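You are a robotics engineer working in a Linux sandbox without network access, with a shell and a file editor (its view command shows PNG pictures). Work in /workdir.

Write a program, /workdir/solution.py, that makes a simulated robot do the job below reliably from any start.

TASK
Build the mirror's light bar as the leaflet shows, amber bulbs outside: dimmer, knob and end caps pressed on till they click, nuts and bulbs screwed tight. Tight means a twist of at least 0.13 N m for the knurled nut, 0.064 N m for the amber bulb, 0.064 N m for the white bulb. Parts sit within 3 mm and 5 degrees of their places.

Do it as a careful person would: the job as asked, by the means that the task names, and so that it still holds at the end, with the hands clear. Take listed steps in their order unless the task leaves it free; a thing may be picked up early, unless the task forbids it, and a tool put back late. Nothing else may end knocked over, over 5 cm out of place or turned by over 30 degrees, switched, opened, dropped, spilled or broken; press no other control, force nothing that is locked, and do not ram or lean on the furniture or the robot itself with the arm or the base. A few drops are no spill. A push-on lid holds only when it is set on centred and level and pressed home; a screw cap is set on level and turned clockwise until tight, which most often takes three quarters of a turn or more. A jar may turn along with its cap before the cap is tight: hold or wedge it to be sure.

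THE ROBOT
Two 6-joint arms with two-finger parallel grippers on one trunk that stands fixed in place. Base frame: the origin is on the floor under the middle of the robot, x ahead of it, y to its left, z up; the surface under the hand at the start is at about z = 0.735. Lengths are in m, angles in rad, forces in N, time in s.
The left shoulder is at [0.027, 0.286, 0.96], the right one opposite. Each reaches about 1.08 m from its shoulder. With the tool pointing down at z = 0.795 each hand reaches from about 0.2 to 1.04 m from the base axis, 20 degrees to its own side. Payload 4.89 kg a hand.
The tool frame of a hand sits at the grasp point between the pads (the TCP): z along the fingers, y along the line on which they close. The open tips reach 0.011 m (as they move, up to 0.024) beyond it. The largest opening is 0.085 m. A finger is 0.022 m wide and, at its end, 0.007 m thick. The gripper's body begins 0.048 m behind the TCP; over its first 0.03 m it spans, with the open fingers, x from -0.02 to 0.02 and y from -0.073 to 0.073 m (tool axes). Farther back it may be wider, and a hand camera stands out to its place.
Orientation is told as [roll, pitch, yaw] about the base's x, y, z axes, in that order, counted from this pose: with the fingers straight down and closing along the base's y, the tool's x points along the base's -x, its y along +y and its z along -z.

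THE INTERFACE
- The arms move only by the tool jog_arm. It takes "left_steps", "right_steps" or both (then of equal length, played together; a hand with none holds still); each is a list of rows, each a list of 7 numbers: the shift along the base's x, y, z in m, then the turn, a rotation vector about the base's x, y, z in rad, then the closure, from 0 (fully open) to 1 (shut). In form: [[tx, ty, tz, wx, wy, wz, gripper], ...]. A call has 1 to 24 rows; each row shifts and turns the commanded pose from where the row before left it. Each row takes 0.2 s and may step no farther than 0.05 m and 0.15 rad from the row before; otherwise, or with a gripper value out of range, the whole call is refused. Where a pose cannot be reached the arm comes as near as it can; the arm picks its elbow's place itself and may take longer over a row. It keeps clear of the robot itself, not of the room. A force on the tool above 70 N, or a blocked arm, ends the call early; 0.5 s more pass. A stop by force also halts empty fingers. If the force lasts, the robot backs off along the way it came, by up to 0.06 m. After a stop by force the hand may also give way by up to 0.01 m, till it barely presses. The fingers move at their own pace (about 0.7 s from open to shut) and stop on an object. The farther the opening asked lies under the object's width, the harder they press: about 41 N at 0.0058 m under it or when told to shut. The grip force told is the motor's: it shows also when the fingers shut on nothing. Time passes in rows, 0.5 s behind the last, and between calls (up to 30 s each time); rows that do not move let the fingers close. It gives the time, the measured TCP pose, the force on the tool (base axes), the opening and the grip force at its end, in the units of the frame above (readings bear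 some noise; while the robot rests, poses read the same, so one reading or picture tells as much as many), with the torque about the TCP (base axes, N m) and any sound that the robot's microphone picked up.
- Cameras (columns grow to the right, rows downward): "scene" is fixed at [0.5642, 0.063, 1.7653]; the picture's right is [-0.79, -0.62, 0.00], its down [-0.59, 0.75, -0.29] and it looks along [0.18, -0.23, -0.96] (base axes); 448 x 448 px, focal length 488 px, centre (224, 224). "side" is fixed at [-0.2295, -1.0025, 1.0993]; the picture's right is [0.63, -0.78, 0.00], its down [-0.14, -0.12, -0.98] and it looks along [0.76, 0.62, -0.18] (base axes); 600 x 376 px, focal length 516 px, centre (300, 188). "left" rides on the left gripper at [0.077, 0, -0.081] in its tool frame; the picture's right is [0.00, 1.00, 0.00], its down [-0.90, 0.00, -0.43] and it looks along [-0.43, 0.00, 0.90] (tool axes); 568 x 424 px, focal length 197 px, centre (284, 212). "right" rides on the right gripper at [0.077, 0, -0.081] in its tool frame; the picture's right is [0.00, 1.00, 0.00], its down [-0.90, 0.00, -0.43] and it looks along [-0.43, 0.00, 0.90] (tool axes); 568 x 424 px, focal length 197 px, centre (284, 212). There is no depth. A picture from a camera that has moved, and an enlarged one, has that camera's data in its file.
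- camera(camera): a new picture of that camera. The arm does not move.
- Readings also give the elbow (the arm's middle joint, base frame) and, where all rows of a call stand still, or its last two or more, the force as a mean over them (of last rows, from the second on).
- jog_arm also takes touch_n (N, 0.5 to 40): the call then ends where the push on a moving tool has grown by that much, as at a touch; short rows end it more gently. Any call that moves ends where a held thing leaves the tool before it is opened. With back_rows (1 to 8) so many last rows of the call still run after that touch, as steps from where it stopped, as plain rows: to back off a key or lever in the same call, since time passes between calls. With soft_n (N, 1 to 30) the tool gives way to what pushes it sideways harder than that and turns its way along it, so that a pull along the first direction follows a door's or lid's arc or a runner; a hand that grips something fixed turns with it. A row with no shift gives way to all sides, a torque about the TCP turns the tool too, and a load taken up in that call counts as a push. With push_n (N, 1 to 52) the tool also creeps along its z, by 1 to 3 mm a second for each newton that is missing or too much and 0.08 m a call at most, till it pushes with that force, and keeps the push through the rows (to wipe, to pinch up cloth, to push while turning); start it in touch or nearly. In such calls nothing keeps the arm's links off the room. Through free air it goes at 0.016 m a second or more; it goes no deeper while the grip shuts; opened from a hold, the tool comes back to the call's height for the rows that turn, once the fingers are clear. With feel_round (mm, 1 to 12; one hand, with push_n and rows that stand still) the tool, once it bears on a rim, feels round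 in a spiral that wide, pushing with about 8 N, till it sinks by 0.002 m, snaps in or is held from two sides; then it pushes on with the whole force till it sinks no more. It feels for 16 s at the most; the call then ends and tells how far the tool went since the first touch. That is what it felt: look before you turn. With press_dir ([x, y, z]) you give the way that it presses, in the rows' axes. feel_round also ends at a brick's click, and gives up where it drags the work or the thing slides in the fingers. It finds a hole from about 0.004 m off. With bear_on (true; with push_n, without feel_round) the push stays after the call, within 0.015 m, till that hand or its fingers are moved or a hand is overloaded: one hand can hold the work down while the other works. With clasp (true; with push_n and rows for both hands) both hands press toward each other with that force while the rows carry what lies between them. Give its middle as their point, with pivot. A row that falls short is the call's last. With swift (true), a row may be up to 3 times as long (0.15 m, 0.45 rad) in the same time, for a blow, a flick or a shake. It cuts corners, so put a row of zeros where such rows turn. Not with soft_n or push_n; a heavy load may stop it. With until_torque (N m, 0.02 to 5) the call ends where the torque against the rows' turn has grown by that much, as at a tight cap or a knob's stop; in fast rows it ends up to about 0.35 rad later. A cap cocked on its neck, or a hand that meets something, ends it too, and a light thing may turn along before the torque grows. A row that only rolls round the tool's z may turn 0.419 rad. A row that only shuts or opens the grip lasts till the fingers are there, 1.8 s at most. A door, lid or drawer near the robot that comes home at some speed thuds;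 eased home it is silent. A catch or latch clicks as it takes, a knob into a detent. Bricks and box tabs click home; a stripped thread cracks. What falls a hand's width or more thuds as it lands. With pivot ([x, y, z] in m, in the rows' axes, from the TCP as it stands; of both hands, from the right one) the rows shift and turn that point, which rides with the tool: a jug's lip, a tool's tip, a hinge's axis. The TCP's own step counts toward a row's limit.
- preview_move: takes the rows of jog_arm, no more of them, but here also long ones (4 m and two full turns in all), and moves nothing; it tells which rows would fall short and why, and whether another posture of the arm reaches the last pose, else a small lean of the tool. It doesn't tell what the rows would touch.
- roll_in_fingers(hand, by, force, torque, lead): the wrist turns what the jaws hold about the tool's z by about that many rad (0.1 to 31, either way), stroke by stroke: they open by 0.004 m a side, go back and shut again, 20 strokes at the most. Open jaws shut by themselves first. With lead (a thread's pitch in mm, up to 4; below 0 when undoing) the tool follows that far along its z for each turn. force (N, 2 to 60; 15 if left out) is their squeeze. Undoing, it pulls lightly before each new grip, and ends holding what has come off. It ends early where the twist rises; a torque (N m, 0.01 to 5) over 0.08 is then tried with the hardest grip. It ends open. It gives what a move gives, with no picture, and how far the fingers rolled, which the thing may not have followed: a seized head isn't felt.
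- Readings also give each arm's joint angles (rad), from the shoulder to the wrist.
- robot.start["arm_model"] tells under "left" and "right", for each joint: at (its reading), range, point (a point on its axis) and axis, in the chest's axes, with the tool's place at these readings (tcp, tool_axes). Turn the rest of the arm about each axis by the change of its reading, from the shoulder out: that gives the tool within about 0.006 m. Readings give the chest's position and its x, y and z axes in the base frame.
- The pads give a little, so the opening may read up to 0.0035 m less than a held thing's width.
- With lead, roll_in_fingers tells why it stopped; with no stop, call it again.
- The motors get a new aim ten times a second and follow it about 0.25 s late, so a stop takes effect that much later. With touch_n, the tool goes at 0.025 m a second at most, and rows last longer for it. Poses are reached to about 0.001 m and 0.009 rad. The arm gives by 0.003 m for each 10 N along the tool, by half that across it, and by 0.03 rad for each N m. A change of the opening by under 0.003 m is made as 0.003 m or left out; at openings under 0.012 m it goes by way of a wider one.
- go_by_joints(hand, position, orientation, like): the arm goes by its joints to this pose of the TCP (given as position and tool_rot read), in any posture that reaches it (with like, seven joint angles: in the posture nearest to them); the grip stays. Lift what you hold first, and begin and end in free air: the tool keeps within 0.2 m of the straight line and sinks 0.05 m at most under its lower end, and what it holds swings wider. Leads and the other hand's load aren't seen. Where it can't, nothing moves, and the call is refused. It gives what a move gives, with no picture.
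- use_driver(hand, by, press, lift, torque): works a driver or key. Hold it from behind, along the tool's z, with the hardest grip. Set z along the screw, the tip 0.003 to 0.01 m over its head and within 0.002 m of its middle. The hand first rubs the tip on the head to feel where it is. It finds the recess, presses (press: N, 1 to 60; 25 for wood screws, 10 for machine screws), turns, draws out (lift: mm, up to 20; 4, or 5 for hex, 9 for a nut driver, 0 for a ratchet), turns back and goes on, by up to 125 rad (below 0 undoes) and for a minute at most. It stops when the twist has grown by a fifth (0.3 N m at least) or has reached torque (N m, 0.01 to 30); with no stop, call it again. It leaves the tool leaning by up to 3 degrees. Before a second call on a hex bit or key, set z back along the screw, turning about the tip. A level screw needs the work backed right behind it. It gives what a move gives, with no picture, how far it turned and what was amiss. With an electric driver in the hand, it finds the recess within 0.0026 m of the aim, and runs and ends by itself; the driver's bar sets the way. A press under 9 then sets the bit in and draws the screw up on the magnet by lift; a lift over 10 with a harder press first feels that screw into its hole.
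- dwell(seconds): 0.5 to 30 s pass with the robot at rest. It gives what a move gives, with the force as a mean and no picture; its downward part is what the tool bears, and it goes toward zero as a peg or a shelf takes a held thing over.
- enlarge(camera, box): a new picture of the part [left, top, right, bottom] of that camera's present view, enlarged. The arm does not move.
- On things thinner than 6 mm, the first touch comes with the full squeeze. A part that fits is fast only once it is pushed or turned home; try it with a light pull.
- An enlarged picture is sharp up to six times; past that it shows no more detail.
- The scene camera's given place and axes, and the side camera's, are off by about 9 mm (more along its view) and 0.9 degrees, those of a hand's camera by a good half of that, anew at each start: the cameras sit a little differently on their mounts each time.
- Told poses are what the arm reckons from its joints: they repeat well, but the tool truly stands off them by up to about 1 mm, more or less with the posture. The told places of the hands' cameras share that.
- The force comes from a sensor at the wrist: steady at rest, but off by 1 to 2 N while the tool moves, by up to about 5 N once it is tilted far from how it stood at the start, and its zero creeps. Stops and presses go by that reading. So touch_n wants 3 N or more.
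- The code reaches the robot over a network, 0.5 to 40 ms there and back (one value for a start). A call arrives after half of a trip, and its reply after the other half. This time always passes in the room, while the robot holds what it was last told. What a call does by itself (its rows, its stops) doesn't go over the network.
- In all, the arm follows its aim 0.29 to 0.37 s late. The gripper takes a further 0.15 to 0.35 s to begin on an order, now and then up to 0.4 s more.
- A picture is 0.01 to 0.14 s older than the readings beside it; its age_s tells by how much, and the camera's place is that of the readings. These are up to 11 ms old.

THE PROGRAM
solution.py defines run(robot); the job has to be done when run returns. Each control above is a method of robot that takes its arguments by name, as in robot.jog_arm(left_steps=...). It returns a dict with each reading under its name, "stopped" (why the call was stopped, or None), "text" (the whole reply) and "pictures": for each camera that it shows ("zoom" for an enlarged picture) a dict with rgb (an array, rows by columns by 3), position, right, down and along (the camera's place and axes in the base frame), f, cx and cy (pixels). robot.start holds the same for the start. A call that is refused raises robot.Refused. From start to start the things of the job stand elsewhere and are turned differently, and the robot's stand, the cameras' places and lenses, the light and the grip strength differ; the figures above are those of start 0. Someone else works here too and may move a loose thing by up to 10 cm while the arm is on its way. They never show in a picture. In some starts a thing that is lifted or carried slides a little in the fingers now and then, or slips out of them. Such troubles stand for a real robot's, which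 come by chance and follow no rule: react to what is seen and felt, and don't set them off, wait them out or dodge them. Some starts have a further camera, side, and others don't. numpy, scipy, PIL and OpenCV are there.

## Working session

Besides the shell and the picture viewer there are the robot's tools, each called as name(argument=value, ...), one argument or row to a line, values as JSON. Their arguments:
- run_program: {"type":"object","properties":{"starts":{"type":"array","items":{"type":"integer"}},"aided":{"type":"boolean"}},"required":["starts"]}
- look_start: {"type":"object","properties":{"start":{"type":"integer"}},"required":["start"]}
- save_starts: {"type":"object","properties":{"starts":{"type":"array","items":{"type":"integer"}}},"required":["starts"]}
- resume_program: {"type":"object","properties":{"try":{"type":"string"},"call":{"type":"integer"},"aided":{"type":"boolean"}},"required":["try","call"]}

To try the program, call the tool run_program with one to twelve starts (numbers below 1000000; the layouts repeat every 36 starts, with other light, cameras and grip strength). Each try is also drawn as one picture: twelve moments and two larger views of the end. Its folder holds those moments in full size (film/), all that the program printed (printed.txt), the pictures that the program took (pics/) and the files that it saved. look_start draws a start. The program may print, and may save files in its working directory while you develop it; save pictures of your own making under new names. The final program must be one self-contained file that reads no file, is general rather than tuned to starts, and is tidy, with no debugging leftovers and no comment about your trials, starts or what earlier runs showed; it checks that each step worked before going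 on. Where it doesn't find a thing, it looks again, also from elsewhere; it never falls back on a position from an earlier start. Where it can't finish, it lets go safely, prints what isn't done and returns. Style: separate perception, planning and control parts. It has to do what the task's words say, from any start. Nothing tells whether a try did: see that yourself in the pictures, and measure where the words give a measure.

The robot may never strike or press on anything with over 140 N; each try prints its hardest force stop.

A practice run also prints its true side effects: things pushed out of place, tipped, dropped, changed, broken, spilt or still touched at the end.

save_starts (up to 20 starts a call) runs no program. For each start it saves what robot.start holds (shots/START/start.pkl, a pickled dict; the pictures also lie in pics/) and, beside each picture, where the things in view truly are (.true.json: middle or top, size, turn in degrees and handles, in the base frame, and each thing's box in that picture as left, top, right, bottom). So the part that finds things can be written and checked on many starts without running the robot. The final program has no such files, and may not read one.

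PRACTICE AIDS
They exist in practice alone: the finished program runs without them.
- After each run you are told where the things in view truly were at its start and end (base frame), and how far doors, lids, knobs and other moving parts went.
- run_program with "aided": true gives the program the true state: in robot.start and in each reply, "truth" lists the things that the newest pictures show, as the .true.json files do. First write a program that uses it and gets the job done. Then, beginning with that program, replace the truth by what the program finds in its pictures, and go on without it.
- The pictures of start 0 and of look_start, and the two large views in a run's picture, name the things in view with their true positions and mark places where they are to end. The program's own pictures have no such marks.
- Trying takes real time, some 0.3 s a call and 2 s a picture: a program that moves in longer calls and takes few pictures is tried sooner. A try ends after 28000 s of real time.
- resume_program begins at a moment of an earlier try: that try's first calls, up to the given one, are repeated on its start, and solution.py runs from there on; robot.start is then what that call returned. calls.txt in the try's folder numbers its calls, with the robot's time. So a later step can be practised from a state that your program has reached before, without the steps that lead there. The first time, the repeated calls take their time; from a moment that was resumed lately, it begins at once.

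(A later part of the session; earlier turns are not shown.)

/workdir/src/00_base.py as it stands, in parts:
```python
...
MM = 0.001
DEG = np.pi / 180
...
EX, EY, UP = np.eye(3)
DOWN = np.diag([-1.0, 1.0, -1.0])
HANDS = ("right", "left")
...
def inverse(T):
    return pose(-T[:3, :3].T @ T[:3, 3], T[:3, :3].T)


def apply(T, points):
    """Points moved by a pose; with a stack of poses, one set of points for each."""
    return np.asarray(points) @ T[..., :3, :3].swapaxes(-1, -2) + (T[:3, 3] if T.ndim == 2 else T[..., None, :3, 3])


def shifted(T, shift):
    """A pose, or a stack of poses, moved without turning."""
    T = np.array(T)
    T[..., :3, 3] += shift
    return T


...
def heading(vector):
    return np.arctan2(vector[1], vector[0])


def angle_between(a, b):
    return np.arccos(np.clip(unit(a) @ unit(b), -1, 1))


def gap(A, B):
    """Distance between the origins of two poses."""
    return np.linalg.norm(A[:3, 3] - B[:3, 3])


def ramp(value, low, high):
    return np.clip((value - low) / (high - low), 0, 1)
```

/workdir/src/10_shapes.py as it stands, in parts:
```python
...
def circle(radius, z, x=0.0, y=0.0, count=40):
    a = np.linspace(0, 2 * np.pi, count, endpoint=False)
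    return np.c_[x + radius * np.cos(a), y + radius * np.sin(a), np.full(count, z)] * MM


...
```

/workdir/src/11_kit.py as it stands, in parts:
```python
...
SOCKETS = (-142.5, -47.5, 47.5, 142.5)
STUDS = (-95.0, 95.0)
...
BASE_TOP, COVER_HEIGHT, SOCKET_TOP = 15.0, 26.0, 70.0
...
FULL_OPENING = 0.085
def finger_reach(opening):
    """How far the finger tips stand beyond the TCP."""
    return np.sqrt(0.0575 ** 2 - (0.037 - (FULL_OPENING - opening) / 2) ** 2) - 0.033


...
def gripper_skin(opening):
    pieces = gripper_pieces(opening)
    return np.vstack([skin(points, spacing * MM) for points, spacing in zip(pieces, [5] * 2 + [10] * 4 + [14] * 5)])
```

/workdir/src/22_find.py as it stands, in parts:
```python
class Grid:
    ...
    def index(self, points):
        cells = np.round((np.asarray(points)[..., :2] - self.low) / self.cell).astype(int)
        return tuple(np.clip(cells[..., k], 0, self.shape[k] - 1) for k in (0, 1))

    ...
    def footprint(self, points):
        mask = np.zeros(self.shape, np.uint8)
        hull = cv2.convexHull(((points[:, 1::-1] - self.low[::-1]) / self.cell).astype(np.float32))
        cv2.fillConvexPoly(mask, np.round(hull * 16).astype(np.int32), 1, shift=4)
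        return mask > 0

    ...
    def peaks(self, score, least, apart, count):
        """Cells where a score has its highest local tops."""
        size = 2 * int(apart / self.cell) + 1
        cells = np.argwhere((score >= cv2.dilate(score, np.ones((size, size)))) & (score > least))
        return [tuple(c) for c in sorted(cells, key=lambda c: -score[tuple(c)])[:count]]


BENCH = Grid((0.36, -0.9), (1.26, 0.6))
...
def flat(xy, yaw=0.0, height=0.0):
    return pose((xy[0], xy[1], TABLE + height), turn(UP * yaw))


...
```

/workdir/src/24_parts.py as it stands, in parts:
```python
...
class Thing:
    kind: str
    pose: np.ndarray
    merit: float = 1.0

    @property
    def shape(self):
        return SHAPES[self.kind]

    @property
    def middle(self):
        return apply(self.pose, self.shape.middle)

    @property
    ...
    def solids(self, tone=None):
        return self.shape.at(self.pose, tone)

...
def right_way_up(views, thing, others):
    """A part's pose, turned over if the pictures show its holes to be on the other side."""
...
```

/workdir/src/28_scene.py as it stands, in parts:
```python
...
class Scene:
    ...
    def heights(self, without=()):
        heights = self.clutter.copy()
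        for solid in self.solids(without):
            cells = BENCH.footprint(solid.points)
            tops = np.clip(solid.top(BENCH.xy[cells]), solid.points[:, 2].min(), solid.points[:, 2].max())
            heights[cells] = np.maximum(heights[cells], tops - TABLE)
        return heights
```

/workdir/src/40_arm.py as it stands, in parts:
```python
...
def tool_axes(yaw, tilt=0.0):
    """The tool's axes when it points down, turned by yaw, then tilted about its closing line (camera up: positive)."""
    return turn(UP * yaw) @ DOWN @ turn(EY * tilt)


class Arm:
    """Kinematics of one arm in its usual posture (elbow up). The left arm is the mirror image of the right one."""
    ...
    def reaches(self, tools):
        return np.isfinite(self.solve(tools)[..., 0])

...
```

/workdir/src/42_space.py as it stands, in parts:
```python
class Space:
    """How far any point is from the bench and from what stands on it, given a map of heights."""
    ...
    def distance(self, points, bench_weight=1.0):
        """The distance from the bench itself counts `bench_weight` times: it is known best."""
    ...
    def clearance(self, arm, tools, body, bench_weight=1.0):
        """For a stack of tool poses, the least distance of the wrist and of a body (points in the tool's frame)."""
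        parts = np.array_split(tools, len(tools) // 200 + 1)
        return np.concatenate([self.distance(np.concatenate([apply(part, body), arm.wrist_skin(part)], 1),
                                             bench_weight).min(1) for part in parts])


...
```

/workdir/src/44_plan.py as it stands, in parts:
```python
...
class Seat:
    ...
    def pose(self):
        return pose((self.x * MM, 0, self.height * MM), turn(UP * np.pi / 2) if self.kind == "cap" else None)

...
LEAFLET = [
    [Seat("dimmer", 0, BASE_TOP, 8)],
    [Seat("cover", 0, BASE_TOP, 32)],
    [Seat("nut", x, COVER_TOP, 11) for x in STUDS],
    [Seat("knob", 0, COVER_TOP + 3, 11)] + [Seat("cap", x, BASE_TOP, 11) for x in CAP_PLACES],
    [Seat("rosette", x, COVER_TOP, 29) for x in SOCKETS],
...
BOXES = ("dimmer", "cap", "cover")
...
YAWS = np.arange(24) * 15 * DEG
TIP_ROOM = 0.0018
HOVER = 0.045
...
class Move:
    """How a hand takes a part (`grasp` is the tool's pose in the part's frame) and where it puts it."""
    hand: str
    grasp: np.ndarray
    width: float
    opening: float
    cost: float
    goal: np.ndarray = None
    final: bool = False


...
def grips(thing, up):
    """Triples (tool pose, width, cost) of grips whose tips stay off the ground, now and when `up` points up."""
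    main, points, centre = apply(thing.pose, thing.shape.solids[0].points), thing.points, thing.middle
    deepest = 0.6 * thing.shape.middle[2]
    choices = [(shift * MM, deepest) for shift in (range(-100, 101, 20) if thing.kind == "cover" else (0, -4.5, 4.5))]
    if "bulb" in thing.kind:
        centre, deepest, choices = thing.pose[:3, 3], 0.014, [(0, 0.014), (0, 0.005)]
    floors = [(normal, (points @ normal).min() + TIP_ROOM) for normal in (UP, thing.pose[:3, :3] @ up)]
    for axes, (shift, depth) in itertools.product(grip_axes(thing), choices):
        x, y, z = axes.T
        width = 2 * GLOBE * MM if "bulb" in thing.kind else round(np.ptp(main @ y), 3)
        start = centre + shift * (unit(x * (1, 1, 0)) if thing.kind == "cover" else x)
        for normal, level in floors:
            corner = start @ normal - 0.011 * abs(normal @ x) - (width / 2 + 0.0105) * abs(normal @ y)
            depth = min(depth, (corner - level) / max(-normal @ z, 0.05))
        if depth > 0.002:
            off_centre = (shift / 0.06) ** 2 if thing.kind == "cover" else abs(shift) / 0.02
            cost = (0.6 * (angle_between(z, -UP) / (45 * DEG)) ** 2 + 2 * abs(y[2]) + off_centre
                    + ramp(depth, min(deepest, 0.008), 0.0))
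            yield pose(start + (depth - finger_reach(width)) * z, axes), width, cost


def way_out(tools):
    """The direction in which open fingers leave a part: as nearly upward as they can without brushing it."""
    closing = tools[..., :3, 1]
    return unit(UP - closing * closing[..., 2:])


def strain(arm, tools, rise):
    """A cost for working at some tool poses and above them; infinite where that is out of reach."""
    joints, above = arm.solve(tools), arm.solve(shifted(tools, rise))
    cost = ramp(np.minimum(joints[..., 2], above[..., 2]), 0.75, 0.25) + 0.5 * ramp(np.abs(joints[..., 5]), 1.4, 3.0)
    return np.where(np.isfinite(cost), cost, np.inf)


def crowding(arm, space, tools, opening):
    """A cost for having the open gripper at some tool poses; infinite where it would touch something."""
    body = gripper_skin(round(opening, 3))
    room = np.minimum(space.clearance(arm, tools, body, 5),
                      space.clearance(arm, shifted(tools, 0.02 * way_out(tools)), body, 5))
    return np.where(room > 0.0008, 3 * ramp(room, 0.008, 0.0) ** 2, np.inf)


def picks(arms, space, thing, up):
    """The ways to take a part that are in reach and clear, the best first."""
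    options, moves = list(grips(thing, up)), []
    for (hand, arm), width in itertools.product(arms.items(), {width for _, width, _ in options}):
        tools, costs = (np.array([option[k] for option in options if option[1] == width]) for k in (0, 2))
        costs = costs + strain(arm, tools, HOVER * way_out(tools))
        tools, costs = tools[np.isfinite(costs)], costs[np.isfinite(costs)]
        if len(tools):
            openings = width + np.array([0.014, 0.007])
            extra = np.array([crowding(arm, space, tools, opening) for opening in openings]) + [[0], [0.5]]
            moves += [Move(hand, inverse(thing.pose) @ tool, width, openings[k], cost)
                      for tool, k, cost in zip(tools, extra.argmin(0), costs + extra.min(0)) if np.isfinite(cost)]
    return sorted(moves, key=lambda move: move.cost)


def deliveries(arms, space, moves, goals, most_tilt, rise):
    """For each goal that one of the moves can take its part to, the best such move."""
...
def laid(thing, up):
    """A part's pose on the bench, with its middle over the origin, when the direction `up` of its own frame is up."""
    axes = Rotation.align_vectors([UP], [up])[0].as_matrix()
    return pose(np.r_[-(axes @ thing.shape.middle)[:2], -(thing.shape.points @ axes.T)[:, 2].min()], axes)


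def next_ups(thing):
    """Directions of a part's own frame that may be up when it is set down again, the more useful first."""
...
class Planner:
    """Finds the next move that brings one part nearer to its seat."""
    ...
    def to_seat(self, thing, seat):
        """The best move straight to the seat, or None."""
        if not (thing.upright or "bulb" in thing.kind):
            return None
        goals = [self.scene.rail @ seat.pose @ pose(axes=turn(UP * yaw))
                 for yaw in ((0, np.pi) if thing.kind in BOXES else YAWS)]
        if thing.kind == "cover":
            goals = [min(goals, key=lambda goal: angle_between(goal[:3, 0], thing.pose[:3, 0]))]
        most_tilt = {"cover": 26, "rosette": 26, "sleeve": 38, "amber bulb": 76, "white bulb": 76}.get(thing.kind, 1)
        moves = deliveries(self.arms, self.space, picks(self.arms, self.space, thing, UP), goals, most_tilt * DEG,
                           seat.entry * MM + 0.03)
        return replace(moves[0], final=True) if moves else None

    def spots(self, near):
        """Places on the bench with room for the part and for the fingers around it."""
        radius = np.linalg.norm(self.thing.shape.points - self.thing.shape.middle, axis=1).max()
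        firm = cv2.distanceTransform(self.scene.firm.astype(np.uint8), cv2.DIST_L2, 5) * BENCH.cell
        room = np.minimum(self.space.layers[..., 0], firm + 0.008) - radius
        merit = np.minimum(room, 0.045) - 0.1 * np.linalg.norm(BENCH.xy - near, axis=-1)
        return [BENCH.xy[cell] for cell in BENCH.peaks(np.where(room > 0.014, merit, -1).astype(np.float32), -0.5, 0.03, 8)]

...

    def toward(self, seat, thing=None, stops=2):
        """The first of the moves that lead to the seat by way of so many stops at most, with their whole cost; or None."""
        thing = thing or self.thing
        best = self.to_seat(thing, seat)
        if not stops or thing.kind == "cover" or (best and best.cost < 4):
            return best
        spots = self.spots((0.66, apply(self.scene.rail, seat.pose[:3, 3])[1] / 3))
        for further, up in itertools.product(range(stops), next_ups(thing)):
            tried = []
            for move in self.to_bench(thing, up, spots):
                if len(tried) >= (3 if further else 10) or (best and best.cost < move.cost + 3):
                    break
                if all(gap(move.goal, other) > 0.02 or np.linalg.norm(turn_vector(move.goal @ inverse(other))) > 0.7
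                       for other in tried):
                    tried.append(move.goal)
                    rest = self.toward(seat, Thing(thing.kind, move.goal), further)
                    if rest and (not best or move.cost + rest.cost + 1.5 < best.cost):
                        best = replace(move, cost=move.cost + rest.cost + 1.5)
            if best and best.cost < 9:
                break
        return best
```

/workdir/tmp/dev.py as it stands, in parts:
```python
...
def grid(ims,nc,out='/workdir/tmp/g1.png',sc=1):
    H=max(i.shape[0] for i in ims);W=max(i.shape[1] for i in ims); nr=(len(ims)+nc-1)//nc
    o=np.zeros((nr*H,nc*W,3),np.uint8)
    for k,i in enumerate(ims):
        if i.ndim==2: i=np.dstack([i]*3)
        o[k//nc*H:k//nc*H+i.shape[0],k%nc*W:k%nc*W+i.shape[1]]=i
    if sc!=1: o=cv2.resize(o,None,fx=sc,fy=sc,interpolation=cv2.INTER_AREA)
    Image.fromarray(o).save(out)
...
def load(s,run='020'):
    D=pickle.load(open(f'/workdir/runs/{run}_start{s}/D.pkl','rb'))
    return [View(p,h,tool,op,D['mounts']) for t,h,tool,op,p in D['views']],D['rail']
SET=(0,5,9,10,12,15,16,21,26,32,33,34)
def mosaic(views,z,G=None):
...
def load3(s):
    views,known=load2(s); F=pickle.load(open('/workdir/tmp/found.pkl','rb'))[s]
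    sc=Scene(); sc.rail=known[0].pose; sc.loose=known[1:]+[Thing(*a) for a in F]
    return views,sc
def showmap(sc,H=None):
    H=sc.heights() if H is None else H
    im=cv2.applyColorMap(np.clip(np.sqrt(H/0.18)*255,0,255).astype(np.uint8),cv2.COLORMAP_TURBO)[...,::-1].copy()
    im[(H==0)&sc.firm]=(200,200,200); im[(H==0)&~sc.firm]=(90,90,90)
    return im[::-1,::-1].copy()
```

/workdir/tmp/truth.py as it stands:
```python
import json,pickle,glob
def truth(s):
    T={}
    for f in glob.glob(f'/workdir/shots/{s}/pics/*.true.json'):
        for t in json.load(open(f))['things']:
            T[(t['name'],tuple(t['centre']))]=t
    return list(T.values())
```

```bash
cd /workdir && python3 - <<'EOF'
p='src/44_plan.py'; s=open(p).read()
s=s.replace('''    """How a hand takes a part (`grasp` is the tool's pose in the part's frame) and where it puts it."""
    hand: str
    grasp: np.ndarray
    width: float
    opening: float
    cost: float
    goal: np.ndarray = None
    final: bool = False
''','''    """How a hand takes a part (`grasp` is the tool's pose in the part's frame) and where it brings it.

    With a seat, the part is fitted there; otherwise it is set down at the goal, or pulled there over the bench.
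    """
    thing: Thing
    hand: str
    grasp: np.ndarray
    width: float
    opening: float
    cost: float
    goal: np.ndarray = None
    seat: Seat = None
    pulled: bool = False
''')
s=s.replace('''    floors = [(normal, (points @ normal).min() + TIP_ROOM) for normal in (UP, thing.pose[:3, :3] @ up)]
''','''    floors = [(normal, (points @ normal).min() + TIP_ROOM) for normal in (UP, thing.pose[:3, :3] @ up)]
    least = -0.003 if thing.kind in BOXES and floors[1][0][2] < 0.5 else 0.002
''')
s=s.replace("        if depth > 0.002:\n","        if depth > least:\n")
s=s.replace('''                    + ramp(depth, min(deepest, 0.008), 0.0))
''','''                    + ramp(depth, min(deepest, 0.008), 0.0) + ramp(depth, 0.002, -0.003))
            if "bulb" in thing.kind and not thing.upright:
                cost += 1.5 * ramp(x @ thing.pose[:3, 2], -0.25, 0.0)  # the globe would hide the base from the camera
''')
s=s.replace("moves += [Move(hand, inverse","moves += [Move(thing, hand, inverse")
s=s.replace("return replace(moves[0], final=True) if moves else None","return replace(moves[0], seat=seat) if moves else None")
i=s.index("    def spots(self, near):"); j=s.index("    def toward(")
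s=s[:i]+'''    def spots(self, near, kept_free=None):
        """Places on the bench, outside a zone to be kept free, with room for the part and for the fingers around it."""
        radius = np.linalg.norm(self.thing.shape.points - self.thing.shape.middle, axis=1).max()
        usable = self.scene.firm if kept_free is None else self.scene.firm & ~BENCH.footprint(kept_free)
        firm = cv2.distanceTransform(usable.astype(np.uint8), cv2.DIST_L2, 5) * BENCH.cell
        room = np.minimum(self.space.layers[..., 0], firm + 0.008) - radius
        merit = np.minimum(room, 0.045) - 0.1 * np.linalg.norm(BENCH.xy - near, axis=-1)
        return [BENCH.xy[cell] for cell in BENCH.peaks(np.where(room > 0.014, merit, -1).astype(np.float32), -0.5, 0.03, 8)]

    def to_bench(self, moves, up, spots):
        """Those of some moves that can set the part down at one of the spots, the best first."""
        rest, ranked = laid(self.thing, up), []
        for rank, spot in enumerate(spots):
            found = deliveries(self.arms, self.space, moves, [flat(spot, yaw) @ rest for yaw in YAWS], 56 * DEG, HOVER)
            round_one = up @ UP > 0.9 and self.thing.kind not in BOXES
            ranked += [replace(move, cost=move.cost + 0.15 * rank) for move in found[:1 if round_one else 24]]
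            if len(ranked) >= 40:
                break
        return sorted(ranked, key=lambda move: move.cost)

    def aside(self, kept_free):
        """A move that takes the part out of a zone, or None."""
        up = next_ups(self.thing)[-1]
        moves = picks(self.arms, self.space, self.thing, up)[:150]
        return next(iter(self.to_bench(moves, up, self.spots((0.66, self.thing.middle[1]), kept_free))), None)

'''+s[j:]
s=s.replace("for move in self.to_bench(thing, up, spots):","for move in self.to_bench(picks(self.arms, self.space, thing, up)[:150], up, spots):")
s=s.replace("(3 if further else 10)","(5 if further else 10)")
s+='''

def pull(arms, scene, cover):
    """A move that draws the cover nearer with a finger in each of two of its holes, whatever lies in between; or None."""
    space = Space(scene.heights([thing for thing in scene.loose if thing.kind != "rack"]))
    inward = cover.pose[:3, 1] * -np.sign(cover.pose[0, 1])
    shifts = np.arange(0, 0.12, 0.01)[:, None] * inward
    needed = next((k for k, shift in enumerate(shifts) if any(
        move.cost < 3.5 for move in picks(arms, space, Thing("cover", shifted(cover.pose, shift)), UP)[:1])), len(shifts))
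    moves = []
    for (hand, arm), along, tilt, side in itertools.product(arms.items(), (*STUDS, 0), np.array([25, 35, 45]) * DEG, (1, -1)):
        axes, depth = tool_axes(heading(-side * inward), side * tilt), 0.021 * np.sin(tilt) * np.cos(tilt)
        corner = apply(cover.pose, (along * MM, 0, COVER_HEIGHT * MM - depth)) + inward * depth / np.tan(2 * tilt)
        tool = pose(corner + 0.011 * side * axes[:, 0] - finger_reach(FULL_OPENING) * axes[:, 2], axes)
        tools = np.array([shifted(tool, shift) for shift in shifts[:needed + 2]])
        costs = strain(arm, tools, 0.025 * UP)
        if np.isfinite(costs[0]):
            last = np.cumprod(np.isfinite(costs + crowding(arm, space, tools, FULL_OPENING))).sum() - 1
            moves += [Move(cover, hand, inverse(cover.pose) @ tool, 0, FULL_OPENING, costs[0] + tilt - last,
                           shifted(cover.pose, shifts[last]), pulled=True)] if last > 1 else []
    return min(moves, key=lambda move: move.cost, default=None)


def make_room(arms, scene, thing, zone):
    """A move that takes one of a part's neighbours, the nearest if it can, out of a zone around it; or None."""
    cells = BENCH.footprint(zone)
    inside = [other for other in scene.loose if other is not thing and other.kind not in ("rack", "cover")
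              and cells[BENCH.index(other.points)].any()]
    inside.sort(key=lambda other: np.linalg.norm(other.middle - thing.middle))
    return next(filter(None, (Planner(arms, scene, other).aside(zone) for other in inside)), None)


def next_move(arms, scene, seats):
    """The next move toward filling some seats, or None. Parts and seats are paired from right to left where that works."""
    pairs = []
    for kind in {seat.kind for seat in seats}:
        things = sorted((thing for thing in scene.loose if thing.kind == kind), key=lambda thing: thing.middle[1])
        places = sorted((seat for seat in seats if seat.kind == kind), key=lambda seat: (scene.rail @ seat.pose)[1, 3])
        pairs += [((thing.setbacks, abs(i - k), gap(thing.pose, scene.rail @ seat.pose)), thing, seat)
                  for (i, thing), (k, seat) in itertools.product(enumerate(things), enumerate(places))]
    pairs.sort(key=lambda pair: pair[0])
    for _, thing, seat in pairs:
        if move := Planner(arms, scene, thing).toward(seat):
            return move
    for thing in dict.fromkeys(pair[1] for pair in pairs):
        move = pull(arms, scene, thing) if thing.kind == "cover" else None
        swept = np.vstack([thing.points, apply(move.goal, thing.shape.points)]) if move else thing.points
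        zone = (swept[:, None] + circle(25 if move else 70, 0, count=8)).reshape(-1, 3)
        if move := make_room(arms, scene, thing, zone) or move:
            return move
    return None
'''
open(p,'w').write(s)
p='src/24_parts.py'; s=open(p).read()
s=s.replace("    merit: float = 1.0\n","    merit: float = 1.0\n    setbacks: int = 0\n",1)
open(p,'w').write(s)
EOF
cat > tmp/p1.py <<'EOF'
exec(open('/workdir/tmp/dev.py').read())
def job(s):
    views,sc=load3(s); sc.clutter,sc.firm=pickle.load(open('tmp/maps.pkl','rb'))[s]
    for t in sc.loose: t.pose=right_way_up(views,t,sc.solids([t]))
    del views
    st=pickle.load(open(f'shots/{s}/start.pkl','rb')); arms={h:Arm(st,h) for h in HANDS}; out=[]; T0=time.time()
    for step in LEAFLET:
        seats=list(step)
        for k in range(14):
            if not seats: break
            m=next_move(arms,sc,seats)
            if m is None: out.append(f'FAIL{[x.kind for x in seats]}'); break
            th=m.thing; tp=th.pose@m.grasp; tq=m.goal@m.grasp
            tl=lambda T:f'{angle_between(T[:3,2],-UP)/DEG:.0f}'
            if m.cost>3 or not m.seat: out.append(th.kind[:3]+f':{m.hand[0].upper()}{m.cost:.1f}'+(f'({tl(tp)},{tl(tq)})' if tl(tp)+tl(tq)!='00' else '')+('n' if m.opening-m.width<0.01 else '')+('' if m.seat else f'pull{gap(m.goal,th.pose):.2f}' if m.pulled else '>'))
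            if m.seat: seats.remove(m.seat); sc.loose.remove(th); sc.built.append(Thing(th.kind,m.seat.pose))
            else: th.pose=m.goal
    return f'{s} {time.time()-T0:.0f}s '+' '.join(out)
import multiprocessing as mp
cv2.setNumThreads(1)
for r in mp.Pool(2).imap(job,list(map(int,sys.argv[1:])) or SET): print(r,flush=True)
EOF
time python3 tmp/p1.py
```

```text
0 14s dim:R3.4(45,45)> cap:R5.2(45,45)> cap:R4.9(45,45)> FAIL['white bulb']
5 17s dim:R3.4(45,45)> cap:R6.5> cap:R4.9(53,37)> kno:R2.5(12,12)> amb:L0.8(37,37)> cap:R6.4(45,45)> whi:L3.9(18,69)
9 18s dim:R3.4(45,45)> cap:R6.9(12,12)> cap:L6.5> cap:R4.9(53,37)> cap:R4.9(53,37)> amb:R3.0(41,45)
10 16s dim:R4.8> dim:R3.3(45,45)> cap:L3.0(25,25)> cap:R4.6(45,45)> amb:L5.2(41,38)>
12 18s dim:R7.1(37,53)> nut:R2.2(12,12)> cap:R4.9(53,37)> cap:R6.8(12,12)> cap:L4.7(53,37)>
15 20s dim:R3.4(45,45)> nut:R0.2(12,12)> cap:R0.5(12,12)> amb:L2.5(22,19)n> FAIL['cover'] cap:R4.5(37,53)> cap:L7.7(12,12)n> cap:L4.0(53,37)> whi:L3.1(30,57) amb:L3.7(37,35)>
16 24s dim:R3.5(45,45)> kno:R0.8(12,12)> sle:R0.2(12,12)> FAIL['cover'] cap:R5.7> cap:L5.4> cap:R3.8(45,45)> cap:L3.7(53,37)> amb:L5.0(30,69)
21 16s dim:R3.3(45,45)> cap:R6.6> cap:R4.9(53,37)> cap:L11.5(53,53)> cap:L4.9(45,45)> amb:R3.2(28,66)
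26 14s dim:R4.9> dim:R3.4(45,45)>
32 19s dim:R3.3(37,53)> cap:R8.3(12,12)> cap:R5.8(45,45)> whi:L3.2(30,49)
33 19s dim:R3.4(45,45)> cap:L8.5(25,25)> cap:R5.1(45,45)> cap:L5.7(53,37)>
34 20s dim:R4.9> dim:L3.4(45,45)> cap:R7.0> cap:L7.8(25,25)> cap:R5.0(45,45)> cap:L4.9(53,37)>
real	1m56.039s
user	3m34.552s
sys	0m3.266s
```

```bash
cd /workdir && cat > tmp/p3.py <<'EOF'
exec(open('/workdir/tmp/dev.py').read())
ims=[]
for s in (15,16):
    views,sc=load3(s); sc.clutter,sc.firm=pickle.load(open('tmp/maps.pkl','rb'))[s]
    st=pickle.load(open(f'shots/{s}/start.pkl','rb')); arms={h:Arm(st,h) for h in HANDS}
    ims.append(showmap(sc)[20:380,100:650])
    cover=[t for t in sc.loose if t.kind=='cover'][0]
    space = Space(sc.heights([thing for thing in sc.loose if thing.kind != "rack"]))
    inward = cover.pose[:3, 1] * -np.sign(cover.pose[0, 1])
    print([[round(float(m.cost),1) for m in picks(arms, space, Thing("cover", shifted(cover.pose, k*0.01*inward)), UP)[:1]] for k in range(12)])
    for along,tilt,side in itertools.product((*STUDS,0),np.array([25,35,45])*DEG,(1,-1)):
        axes, depth = tool_axes(heading(-side * inward), side * tilt), 0.021 * np.sin(tilt) * np.cos(tilt)
        corner = apply(cover.pose, (along * MM, 0, COVER_HEIGHT * MM - depth)) + inward * depth / np.tan(2 * tilt)
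        tool = pose(corner + 0.011 * side * axes[:, 0] - finger_reach(FULL_OPENING) * axes[:, 2], axes)
        tools = np.array([shifted(tool, k*0.01*inward) for k in range(9)]); arm=arms['right']
        if np.isfinite(strain(arm,tools,0.025*UP)[0]): print(along,round(tilt/DEG),side,axes[:,2].round(2),axes[:,0].round(2),strain(arm,tools,0.025*UP)[0].round(1),crowding(arm,space,tools,FULL_OPENING).round(1))
    m=pull(arms,sc,cover); print(m and (m.cost,gap(m.goal,cover.pose)))
views,sc=load3(0); sc.clutter,sc.firm=pickle.load(open('tmp/maps.pkl','rb'))[0]
ims.append(showmap(sc)[20:380,100:650]); ims.append(mosaic(views,0.02)[::-1,::-1][20:380,100:650])
grid(ims,2)
EOF
python3 tmp/p3.py
```

```text
[[], [2.5], [1.7], [1.4], [1.1], [0.9], [0.7], [0.5], [0.5], [3.2], [], []]
None
[[], [], [], [], [], [], [], [3.0], [1.7], [1.3], [1.1], [1.9]]
None
```

View /workdir/tmp/g1.png

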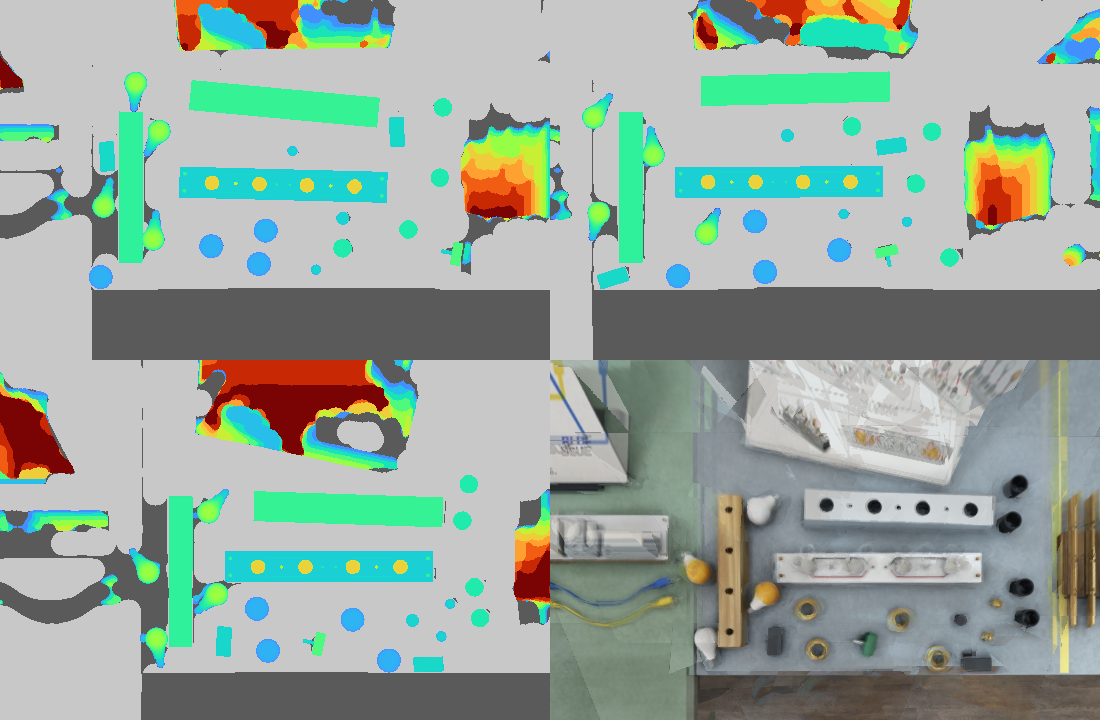

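```bash
cd /workdir && sed -i 's/tool_axes(heading(-side \* inward), side \* tilt)/tool_axes(heading(side * inward), side * tilt)/' src/44_plan.py tmp/p3.py && cat >> tmp/p3.py <<'EOF'
st=pickle.load(open(f'shots/0/start.pkl','rb')); arms={h:Arm(st,h) for h in HANDS}
th=min([t for t in sc.loose if t.kind=='white bulb'],key=lambda t:t.middle[0]); print(th.pose)
rack=[t for t in sc.loose if t.kind=='rack'][0]; print(inverse(rack.pose)@th.pose)
sp=Space(sc.heights([th])); g=list(grips(th,UP)); tools=np.array([a[0] for a in g]); arm=arms['left']
tools=tools[np.isfinite(strain(arm,tools,HOVER*way_out(tools)))]
c=sp.clearance(arm,tools,gripper_skin(0.051),5)
for k in np.argsort(-c)[:6]: print(round(c[k]/MM,1),tools[k,:3,1],tools[k,:3,2],(inverse(tools[k])@th.pose)[:3,3])
EOF
python3 tmp/p3.py
```

```text
[[], [2.5], [1.7], [1.4], [1.1], [0.9], [0.7], [0.5], [0.5], [3.2], [], []]
-95.0 25 -1 [ 0.42 -0.04 -0.91] [-0.9   0.08 -0.42] 0.0 [0.  0.  0.4 1.2 1.  0.  0.  0.  0. ]
-95.0 35 -1 [ 0.57 -0.05 -0.82] [-0.82  0.08 -0.57] 0.0 [0.5 1.2 inf 1.2 1.2 1.2 1.2 0.2 0. ]
-95.0 45 -1 [ 0.7  -0.07 -0.71] [-0.7   0.07 -0.71] 0.0 [inf inf inf inf inf inf 1.2 1.5 2.4]
95.0 35 1 [ 0.57 -0.05 -0.82] [ 0.82 -0.08  0.57] 1.2 [0.  0.  0.  0.  0.  0.  0.  0.6 1.2]
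95.0 35 -1 [ 0.57 -0.05 -0.82] [-0.82  0.08 -0.57] 0.8 [0.  0.5 0.8 1.8 1.8 1.2 1.2 1.2 0.3]
95.0 45 1 [ 0.7  -0.07 -0.71] [ 0.7  -0.07  0.71] 0.9 [0.  0.  0.  0.  0.1 1.  1.2 1.3 2.1]
95.0 45 -1 [ 0.7  -0.07 -0.71] [-0.7   0.07 -0.71] 0.5 [2.3 inf inf inf inf inf inf 2.1 2.1]
0 25 1 [ 0.42 -0.04 -0.91] [ 0.9  -0.08  0.42] 0.9 [0. 0. 0. 0. 0. 0. 0. 0. 0.]
0 25 -1 [ 0.42 -0.04 -0.91] [-0.9   0.08 -0.42] 0.4 [0.  0.  0.2 1.2 1.  0.2 0.  0.  0. ]
0 35 1 [ 0.57 -0.05 -0.82] [ 0.82 -0.08  0.57] 0.5 [0.  0.  0.  0.  0.  0.  0.1 2.3 2.3]
0 35 -1 [ 0.57 -0.05 -0.82] [-0.82  0.08 -0.57] 0.0 [0.1 0.1 1.2 1.2 1.2 1.  1.2 0.5 0. ]
0 45 1 [ 0.7  -0.07 -0.71] [ 0.7  -0.07  0.71] 0.5 [0.  0.  0.  0.  0.7 2.3 2.3 2.3 2.3]
0 45 -1 [ 0.7  -0.07 -0.71] [-0.7   0.07 -0.71] 0.0 [inf inf inf inf inf inf inf 0.9 1.5]
(np.float64(-1.5636676870014177), np.float64(0.020000000000000014))
[[], [], [], [], [], [], [], [3.0], [1.7], [1.3], [1.1], [1.9]]
-95.0 25 -1 [ 0.42  0.01 -0.91] [-0.91 -0.02 -0.42] 0.9 [0.  0.  0.  0.  1.2 inf inf 2.3 inf]
-95.0 35 -1 [ 0.57  0.01 -0.82] [-0.82 -0.02 -0.57] 0.4 [ 0.  0. inf inf inf inf inf inf inf]
-95.0 45 -1 [ 0.71  0.02 -0.71] [-0.71 -0.02 -0.71] 0.1 [ 0. inf inf inf inf inf inf inf inf]
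0 35 -1 [ 0.57  0.01 -0.82] [-0.82 -0.02 -0.57] 1.0 [ 0.  0. inf inf inf inf inf inf inf]
0 45 -1 [ 0.71  0.02 -0.71] [-0.71 -0.02 -0.71] 0.6 [ 0. inf inf inf inf inf inf inf inf]
(np.float64(-2.617299678242827), np.float64(0.039999999999999945))
[[-0.1553 -0.2919  0.9437  0.6612]
 [ 0.9877 -0.028   0.1539  0.0861]
 [-0.0185  0.956   0.2927  0.7572]
 [ 0.      0.      0.      1.    ]]
[[-0.156  -0.2919  0.9436 -0.1339]
 [ 0.9876 -0.0282  0.1546  0.0484]
 [-0.0185  0.956   0.2927  0.0219]
 [ 0.      0.      0.      1.    ]]
0.7 [ 0.4415  0.7647 -0.4695] [-0.5787 -0.1572 -0.8002] [ 0.   -0.    0.02]
0.7 [ 0.4415  0.7647 -0.4695] [-0.5787 -0.1572 -0.8002] [ 0.   -0.    0.02]
-1.0 [ 0.2462 -0.9187 -0.309 ] [ 0.3357  0.3799 -0.8619] [0.     0.     0.0145]
-1.0 [ 0.2462 -0.9187 -0.309 ] [-0.08    0.2985 -0.9511] [0.     0.     0.0106]
-1.0 [ 0.2462 -0.9187 -0.309 ] [-0.08    0.2985 -0.9511] [0.     0.     0.0171]
-1.0 [ 0.2462 -0.9187 -0.309 ] [-0.2791  0.2382 -0.9303] [ 0.     -0.      0.0127]
```

```bash
cd /workdir && cat > tmp/p4.py <<'EOF'
exec(open('/workdir/tmp/dev.py').read())
views,sc=load3(0); sc.clutter,sc.firm=pickle.load(open('tmp/maps.pkl','rb'))[0]
st=pickle.load(open(f'shots/0/start.pkl','rb')); arms={h:Arm(st,h) for h in HANDS}
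th=min([t for t in sc.loose if t.kind=='white bulb'],key=lambda t:t.middle[0])
sp=Space(sc.heights([th])); g=list(grips(th,UP)); tools=np.array([a[0] for a in g]); arm=arms['left']
for T in tools:
    if T[2,1]*T[1,1]<-0.3 and abs(T[2,0])<0.25:
        P=apply(T,gripper_skin(0.051)); d=sp.distance(P,5); k=d.argmin()
        print(T[:3,1],T[:3,2],strain(arm,T[None],HOVER*UP).round(1),round(d[k]/MM,1),P[k]-th.pose[:3,3],sp.heights[BENCH.index(P[k])],sc.clutter[BENCH.index(P[k])])
EOF
python3 tmp/p4.py | head -20
```

```text
[ 0.      0.8829 -0.4695] [ 0.     -0.4695 -0.8829] [0.] -1.0 [ 0.011   0.0262 -0.02  ] 0.006 0.006
[ 0.      0.8829 -0.4695] [ 0.     -0.4695 -0.8829] [0.] -1.0 [ 0.011   0.0269 -0.0186] 0.006 0.006
[ 0.      0.8829 -0.4695] [ 0.2079 -0.4592 -0.8637] [0.] -1.0 [ 0.0022  0.0232 -0.0106] 0.012 0.012
[ 0.      0.8829 -0.4695] [ 0.2079 -0.4592 -0.8637] [0.] -1.0 [ 0.0022  0.0232 -0.0106] 0.012 0.012
[ 0.      0.8829 -0.4695] [-0.2079 -0.4592 -0.8637] [0.] -1.0 [ 0.0101  0.0262 -0.02  ] 0.006 0.006
[ 0.      0.8829 -0.4695] [-0.2079 -0.4592 -0.8637] [0.] -1.0 [ 0.0101  0.0262 -0.02  ] 0.006 0.006
[-0.2285  0.8529 -0.4695] [ 0.1215 -0.4535 -0.8829] [0.] -1.0 [ 0.0049  0.0243 -0.0125] 0.012 0.012
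[-0.2285  0.8529 -0.4695] [ 0.1215 -0.4535 -0.8829] [0.] -1.0 [ 0.0047  0.025  -0.0112] 0.012 0.012
[-0.2285  0.8529 -0.4695] [ 0.3197 -0.3898 -0.8637] [0.] -1.0 [ 0.0053  0.0244 -0.0127] 0.012 0.012
[-0.2285  0.8529 -0.4695] [ 0.3197 -0.3898 -0.8637] [0.] -1.0 [ 0.0053  0.0244 -0.0127] 0.012 0.012
[-0.2285  0.8529 -0.4695] [-0.082  -0.4974 -0.8637] [0.] -1.0 [ 0.005   0.0243 -0.0126] 0.012 0.012
[-0.2285  0.8529 -0.4695] [-0.082  -0.4974 -0.8637] [0.] -1.0 [ 0.005   0.0243 -0.0126] 0.012 0.012
[-0.4415 -0.7647  0.4695] [-0.2347 -0.4066 -0.8829] [0.4] -1.0 [ 0.0043  0.0294 -0.018 ] 0.012 0.012
[-0.4415 -0.7647  0.4695] [-0.2347 -0.4066 -0.8829] [0.4] -1.0 [ 0.0046  0.03   -0.0167] 0.012 0.012
[-0.4415 -0.7647  0.4695] [-0.4097 -0.2937 -0.8637] [0.4] -1.0 [ 0.0043  0.0302 -0.0159] 0.012 0.012
[-0.4415 -0.7647  0.4695] [-0.4097 -0.2937 -0.8637] [0.4] -1.0 [ 0.0043  0.0302 -0.0159] 0.012 0.012
[-0.4415 -0.7647  0.4695] [-0.0495 -0.5016 -0.8637] [0.4] -1.0 [ 0.0046  0.0291 -0.0181] 0.012 0.012
[-0.4415 -0.7647  0.4695] [-0.0495 -0.5016 -0.8637] [0.4] -1.0 [ 0.0046  0.0291 -0.0181] 0.012 0.012
[-0.2285 -0.8529  0.4695] [-0.1215 -0.4535 -0.8829] [inf] -1.0 [-0.0035  0.0295 -0.018 ] 0.012 0.012
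[-0.2285 -0.8529  0.4695] [-0.1215 -0.4535 -0.8829] [inf] -1.0 [-0.0033  0.0302 -0.0167] 0.012 0.012
```

```bash
cd /workdir && cat > tmp/p5.py <<'EOF'
exec(open('/workdir/tmp/dev.py').read())
out=[]
for s in range(36):
    st=pickle.load(open(f'shots/{s}/start.pkl','rb')); arms={h:Arm(st,h) for h in HANDS}
    r=[t for t in truth(s) if t['name']=='lamp rail']
    if not r: out.append((s,None)); continue
    r=r[0]; R=flat(r['centre'][:2],(r['yaw']+(90 if r['size'][0]<r['size'][1] else 0))*DEG); tops=[]
    for x in SOCKETS:
        p=apply(R,(x*MM,0,0)); zs=np.arange(0.80,1.1,0.005)
        T=np.array([pose((p[0],p[1],z),DOWN) for z in zs])
        ok=arms['left'].reaches(T)|arms['right'].reaches(T); tops.append(zs[ok].max() if ok.any() else 0)
    out.append((s,round(float(min(tops)),3)))
print(out, arms['right'].upper,arms['right'].fore,arms['right'].limits, r)
EOF
python3 tmp/p5.py
```

```text
[(0, 1.1), (1, 1.06), (2, 1.1), (3, 1.1), (4, 1.1), (5, 1.1), (6, 1.1), (7, 1.1), (8, 1.1), (9, 1.015), (10, 1.025), (11, 1.1), (12, 1.1), (13, 1.1), (14, 1.1), (15, 0.965), (16, 0.935), (17, 1.1), (18, 1.055), (19, 1.1), (20, 1.1), (21, 1.005), (22, 1.1), (23, 1.1), (24, 1.1), (25, 1.1), (26, 1.1), (27, 1.1), (28, 1.1), (29, 1.06), (30, 1.1), (31, 1.1), (32, 1.03), (33, 1.1), (34, 1.1), (35, 1.1)] 0.4250240595010942 0.3920135193260126 [[-2.8171  2.8671]
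 [-1.5081  1.8548]
 [ 0.1849  2.7623]
 [-1.0019  4.6648]
 [ 0.4     2.7416]
 [-2.9743  2.9743]] {'name': 'lamp rail', 'centre': [0.743, -0.162, 0.77], 'size': [0.414, 0.06, 0.07], 'yaw': -80.0, 'tilt': 0, 'foot_top_z': [0.735, 0.805], 'box': [62, 221, 233, 276]}
```

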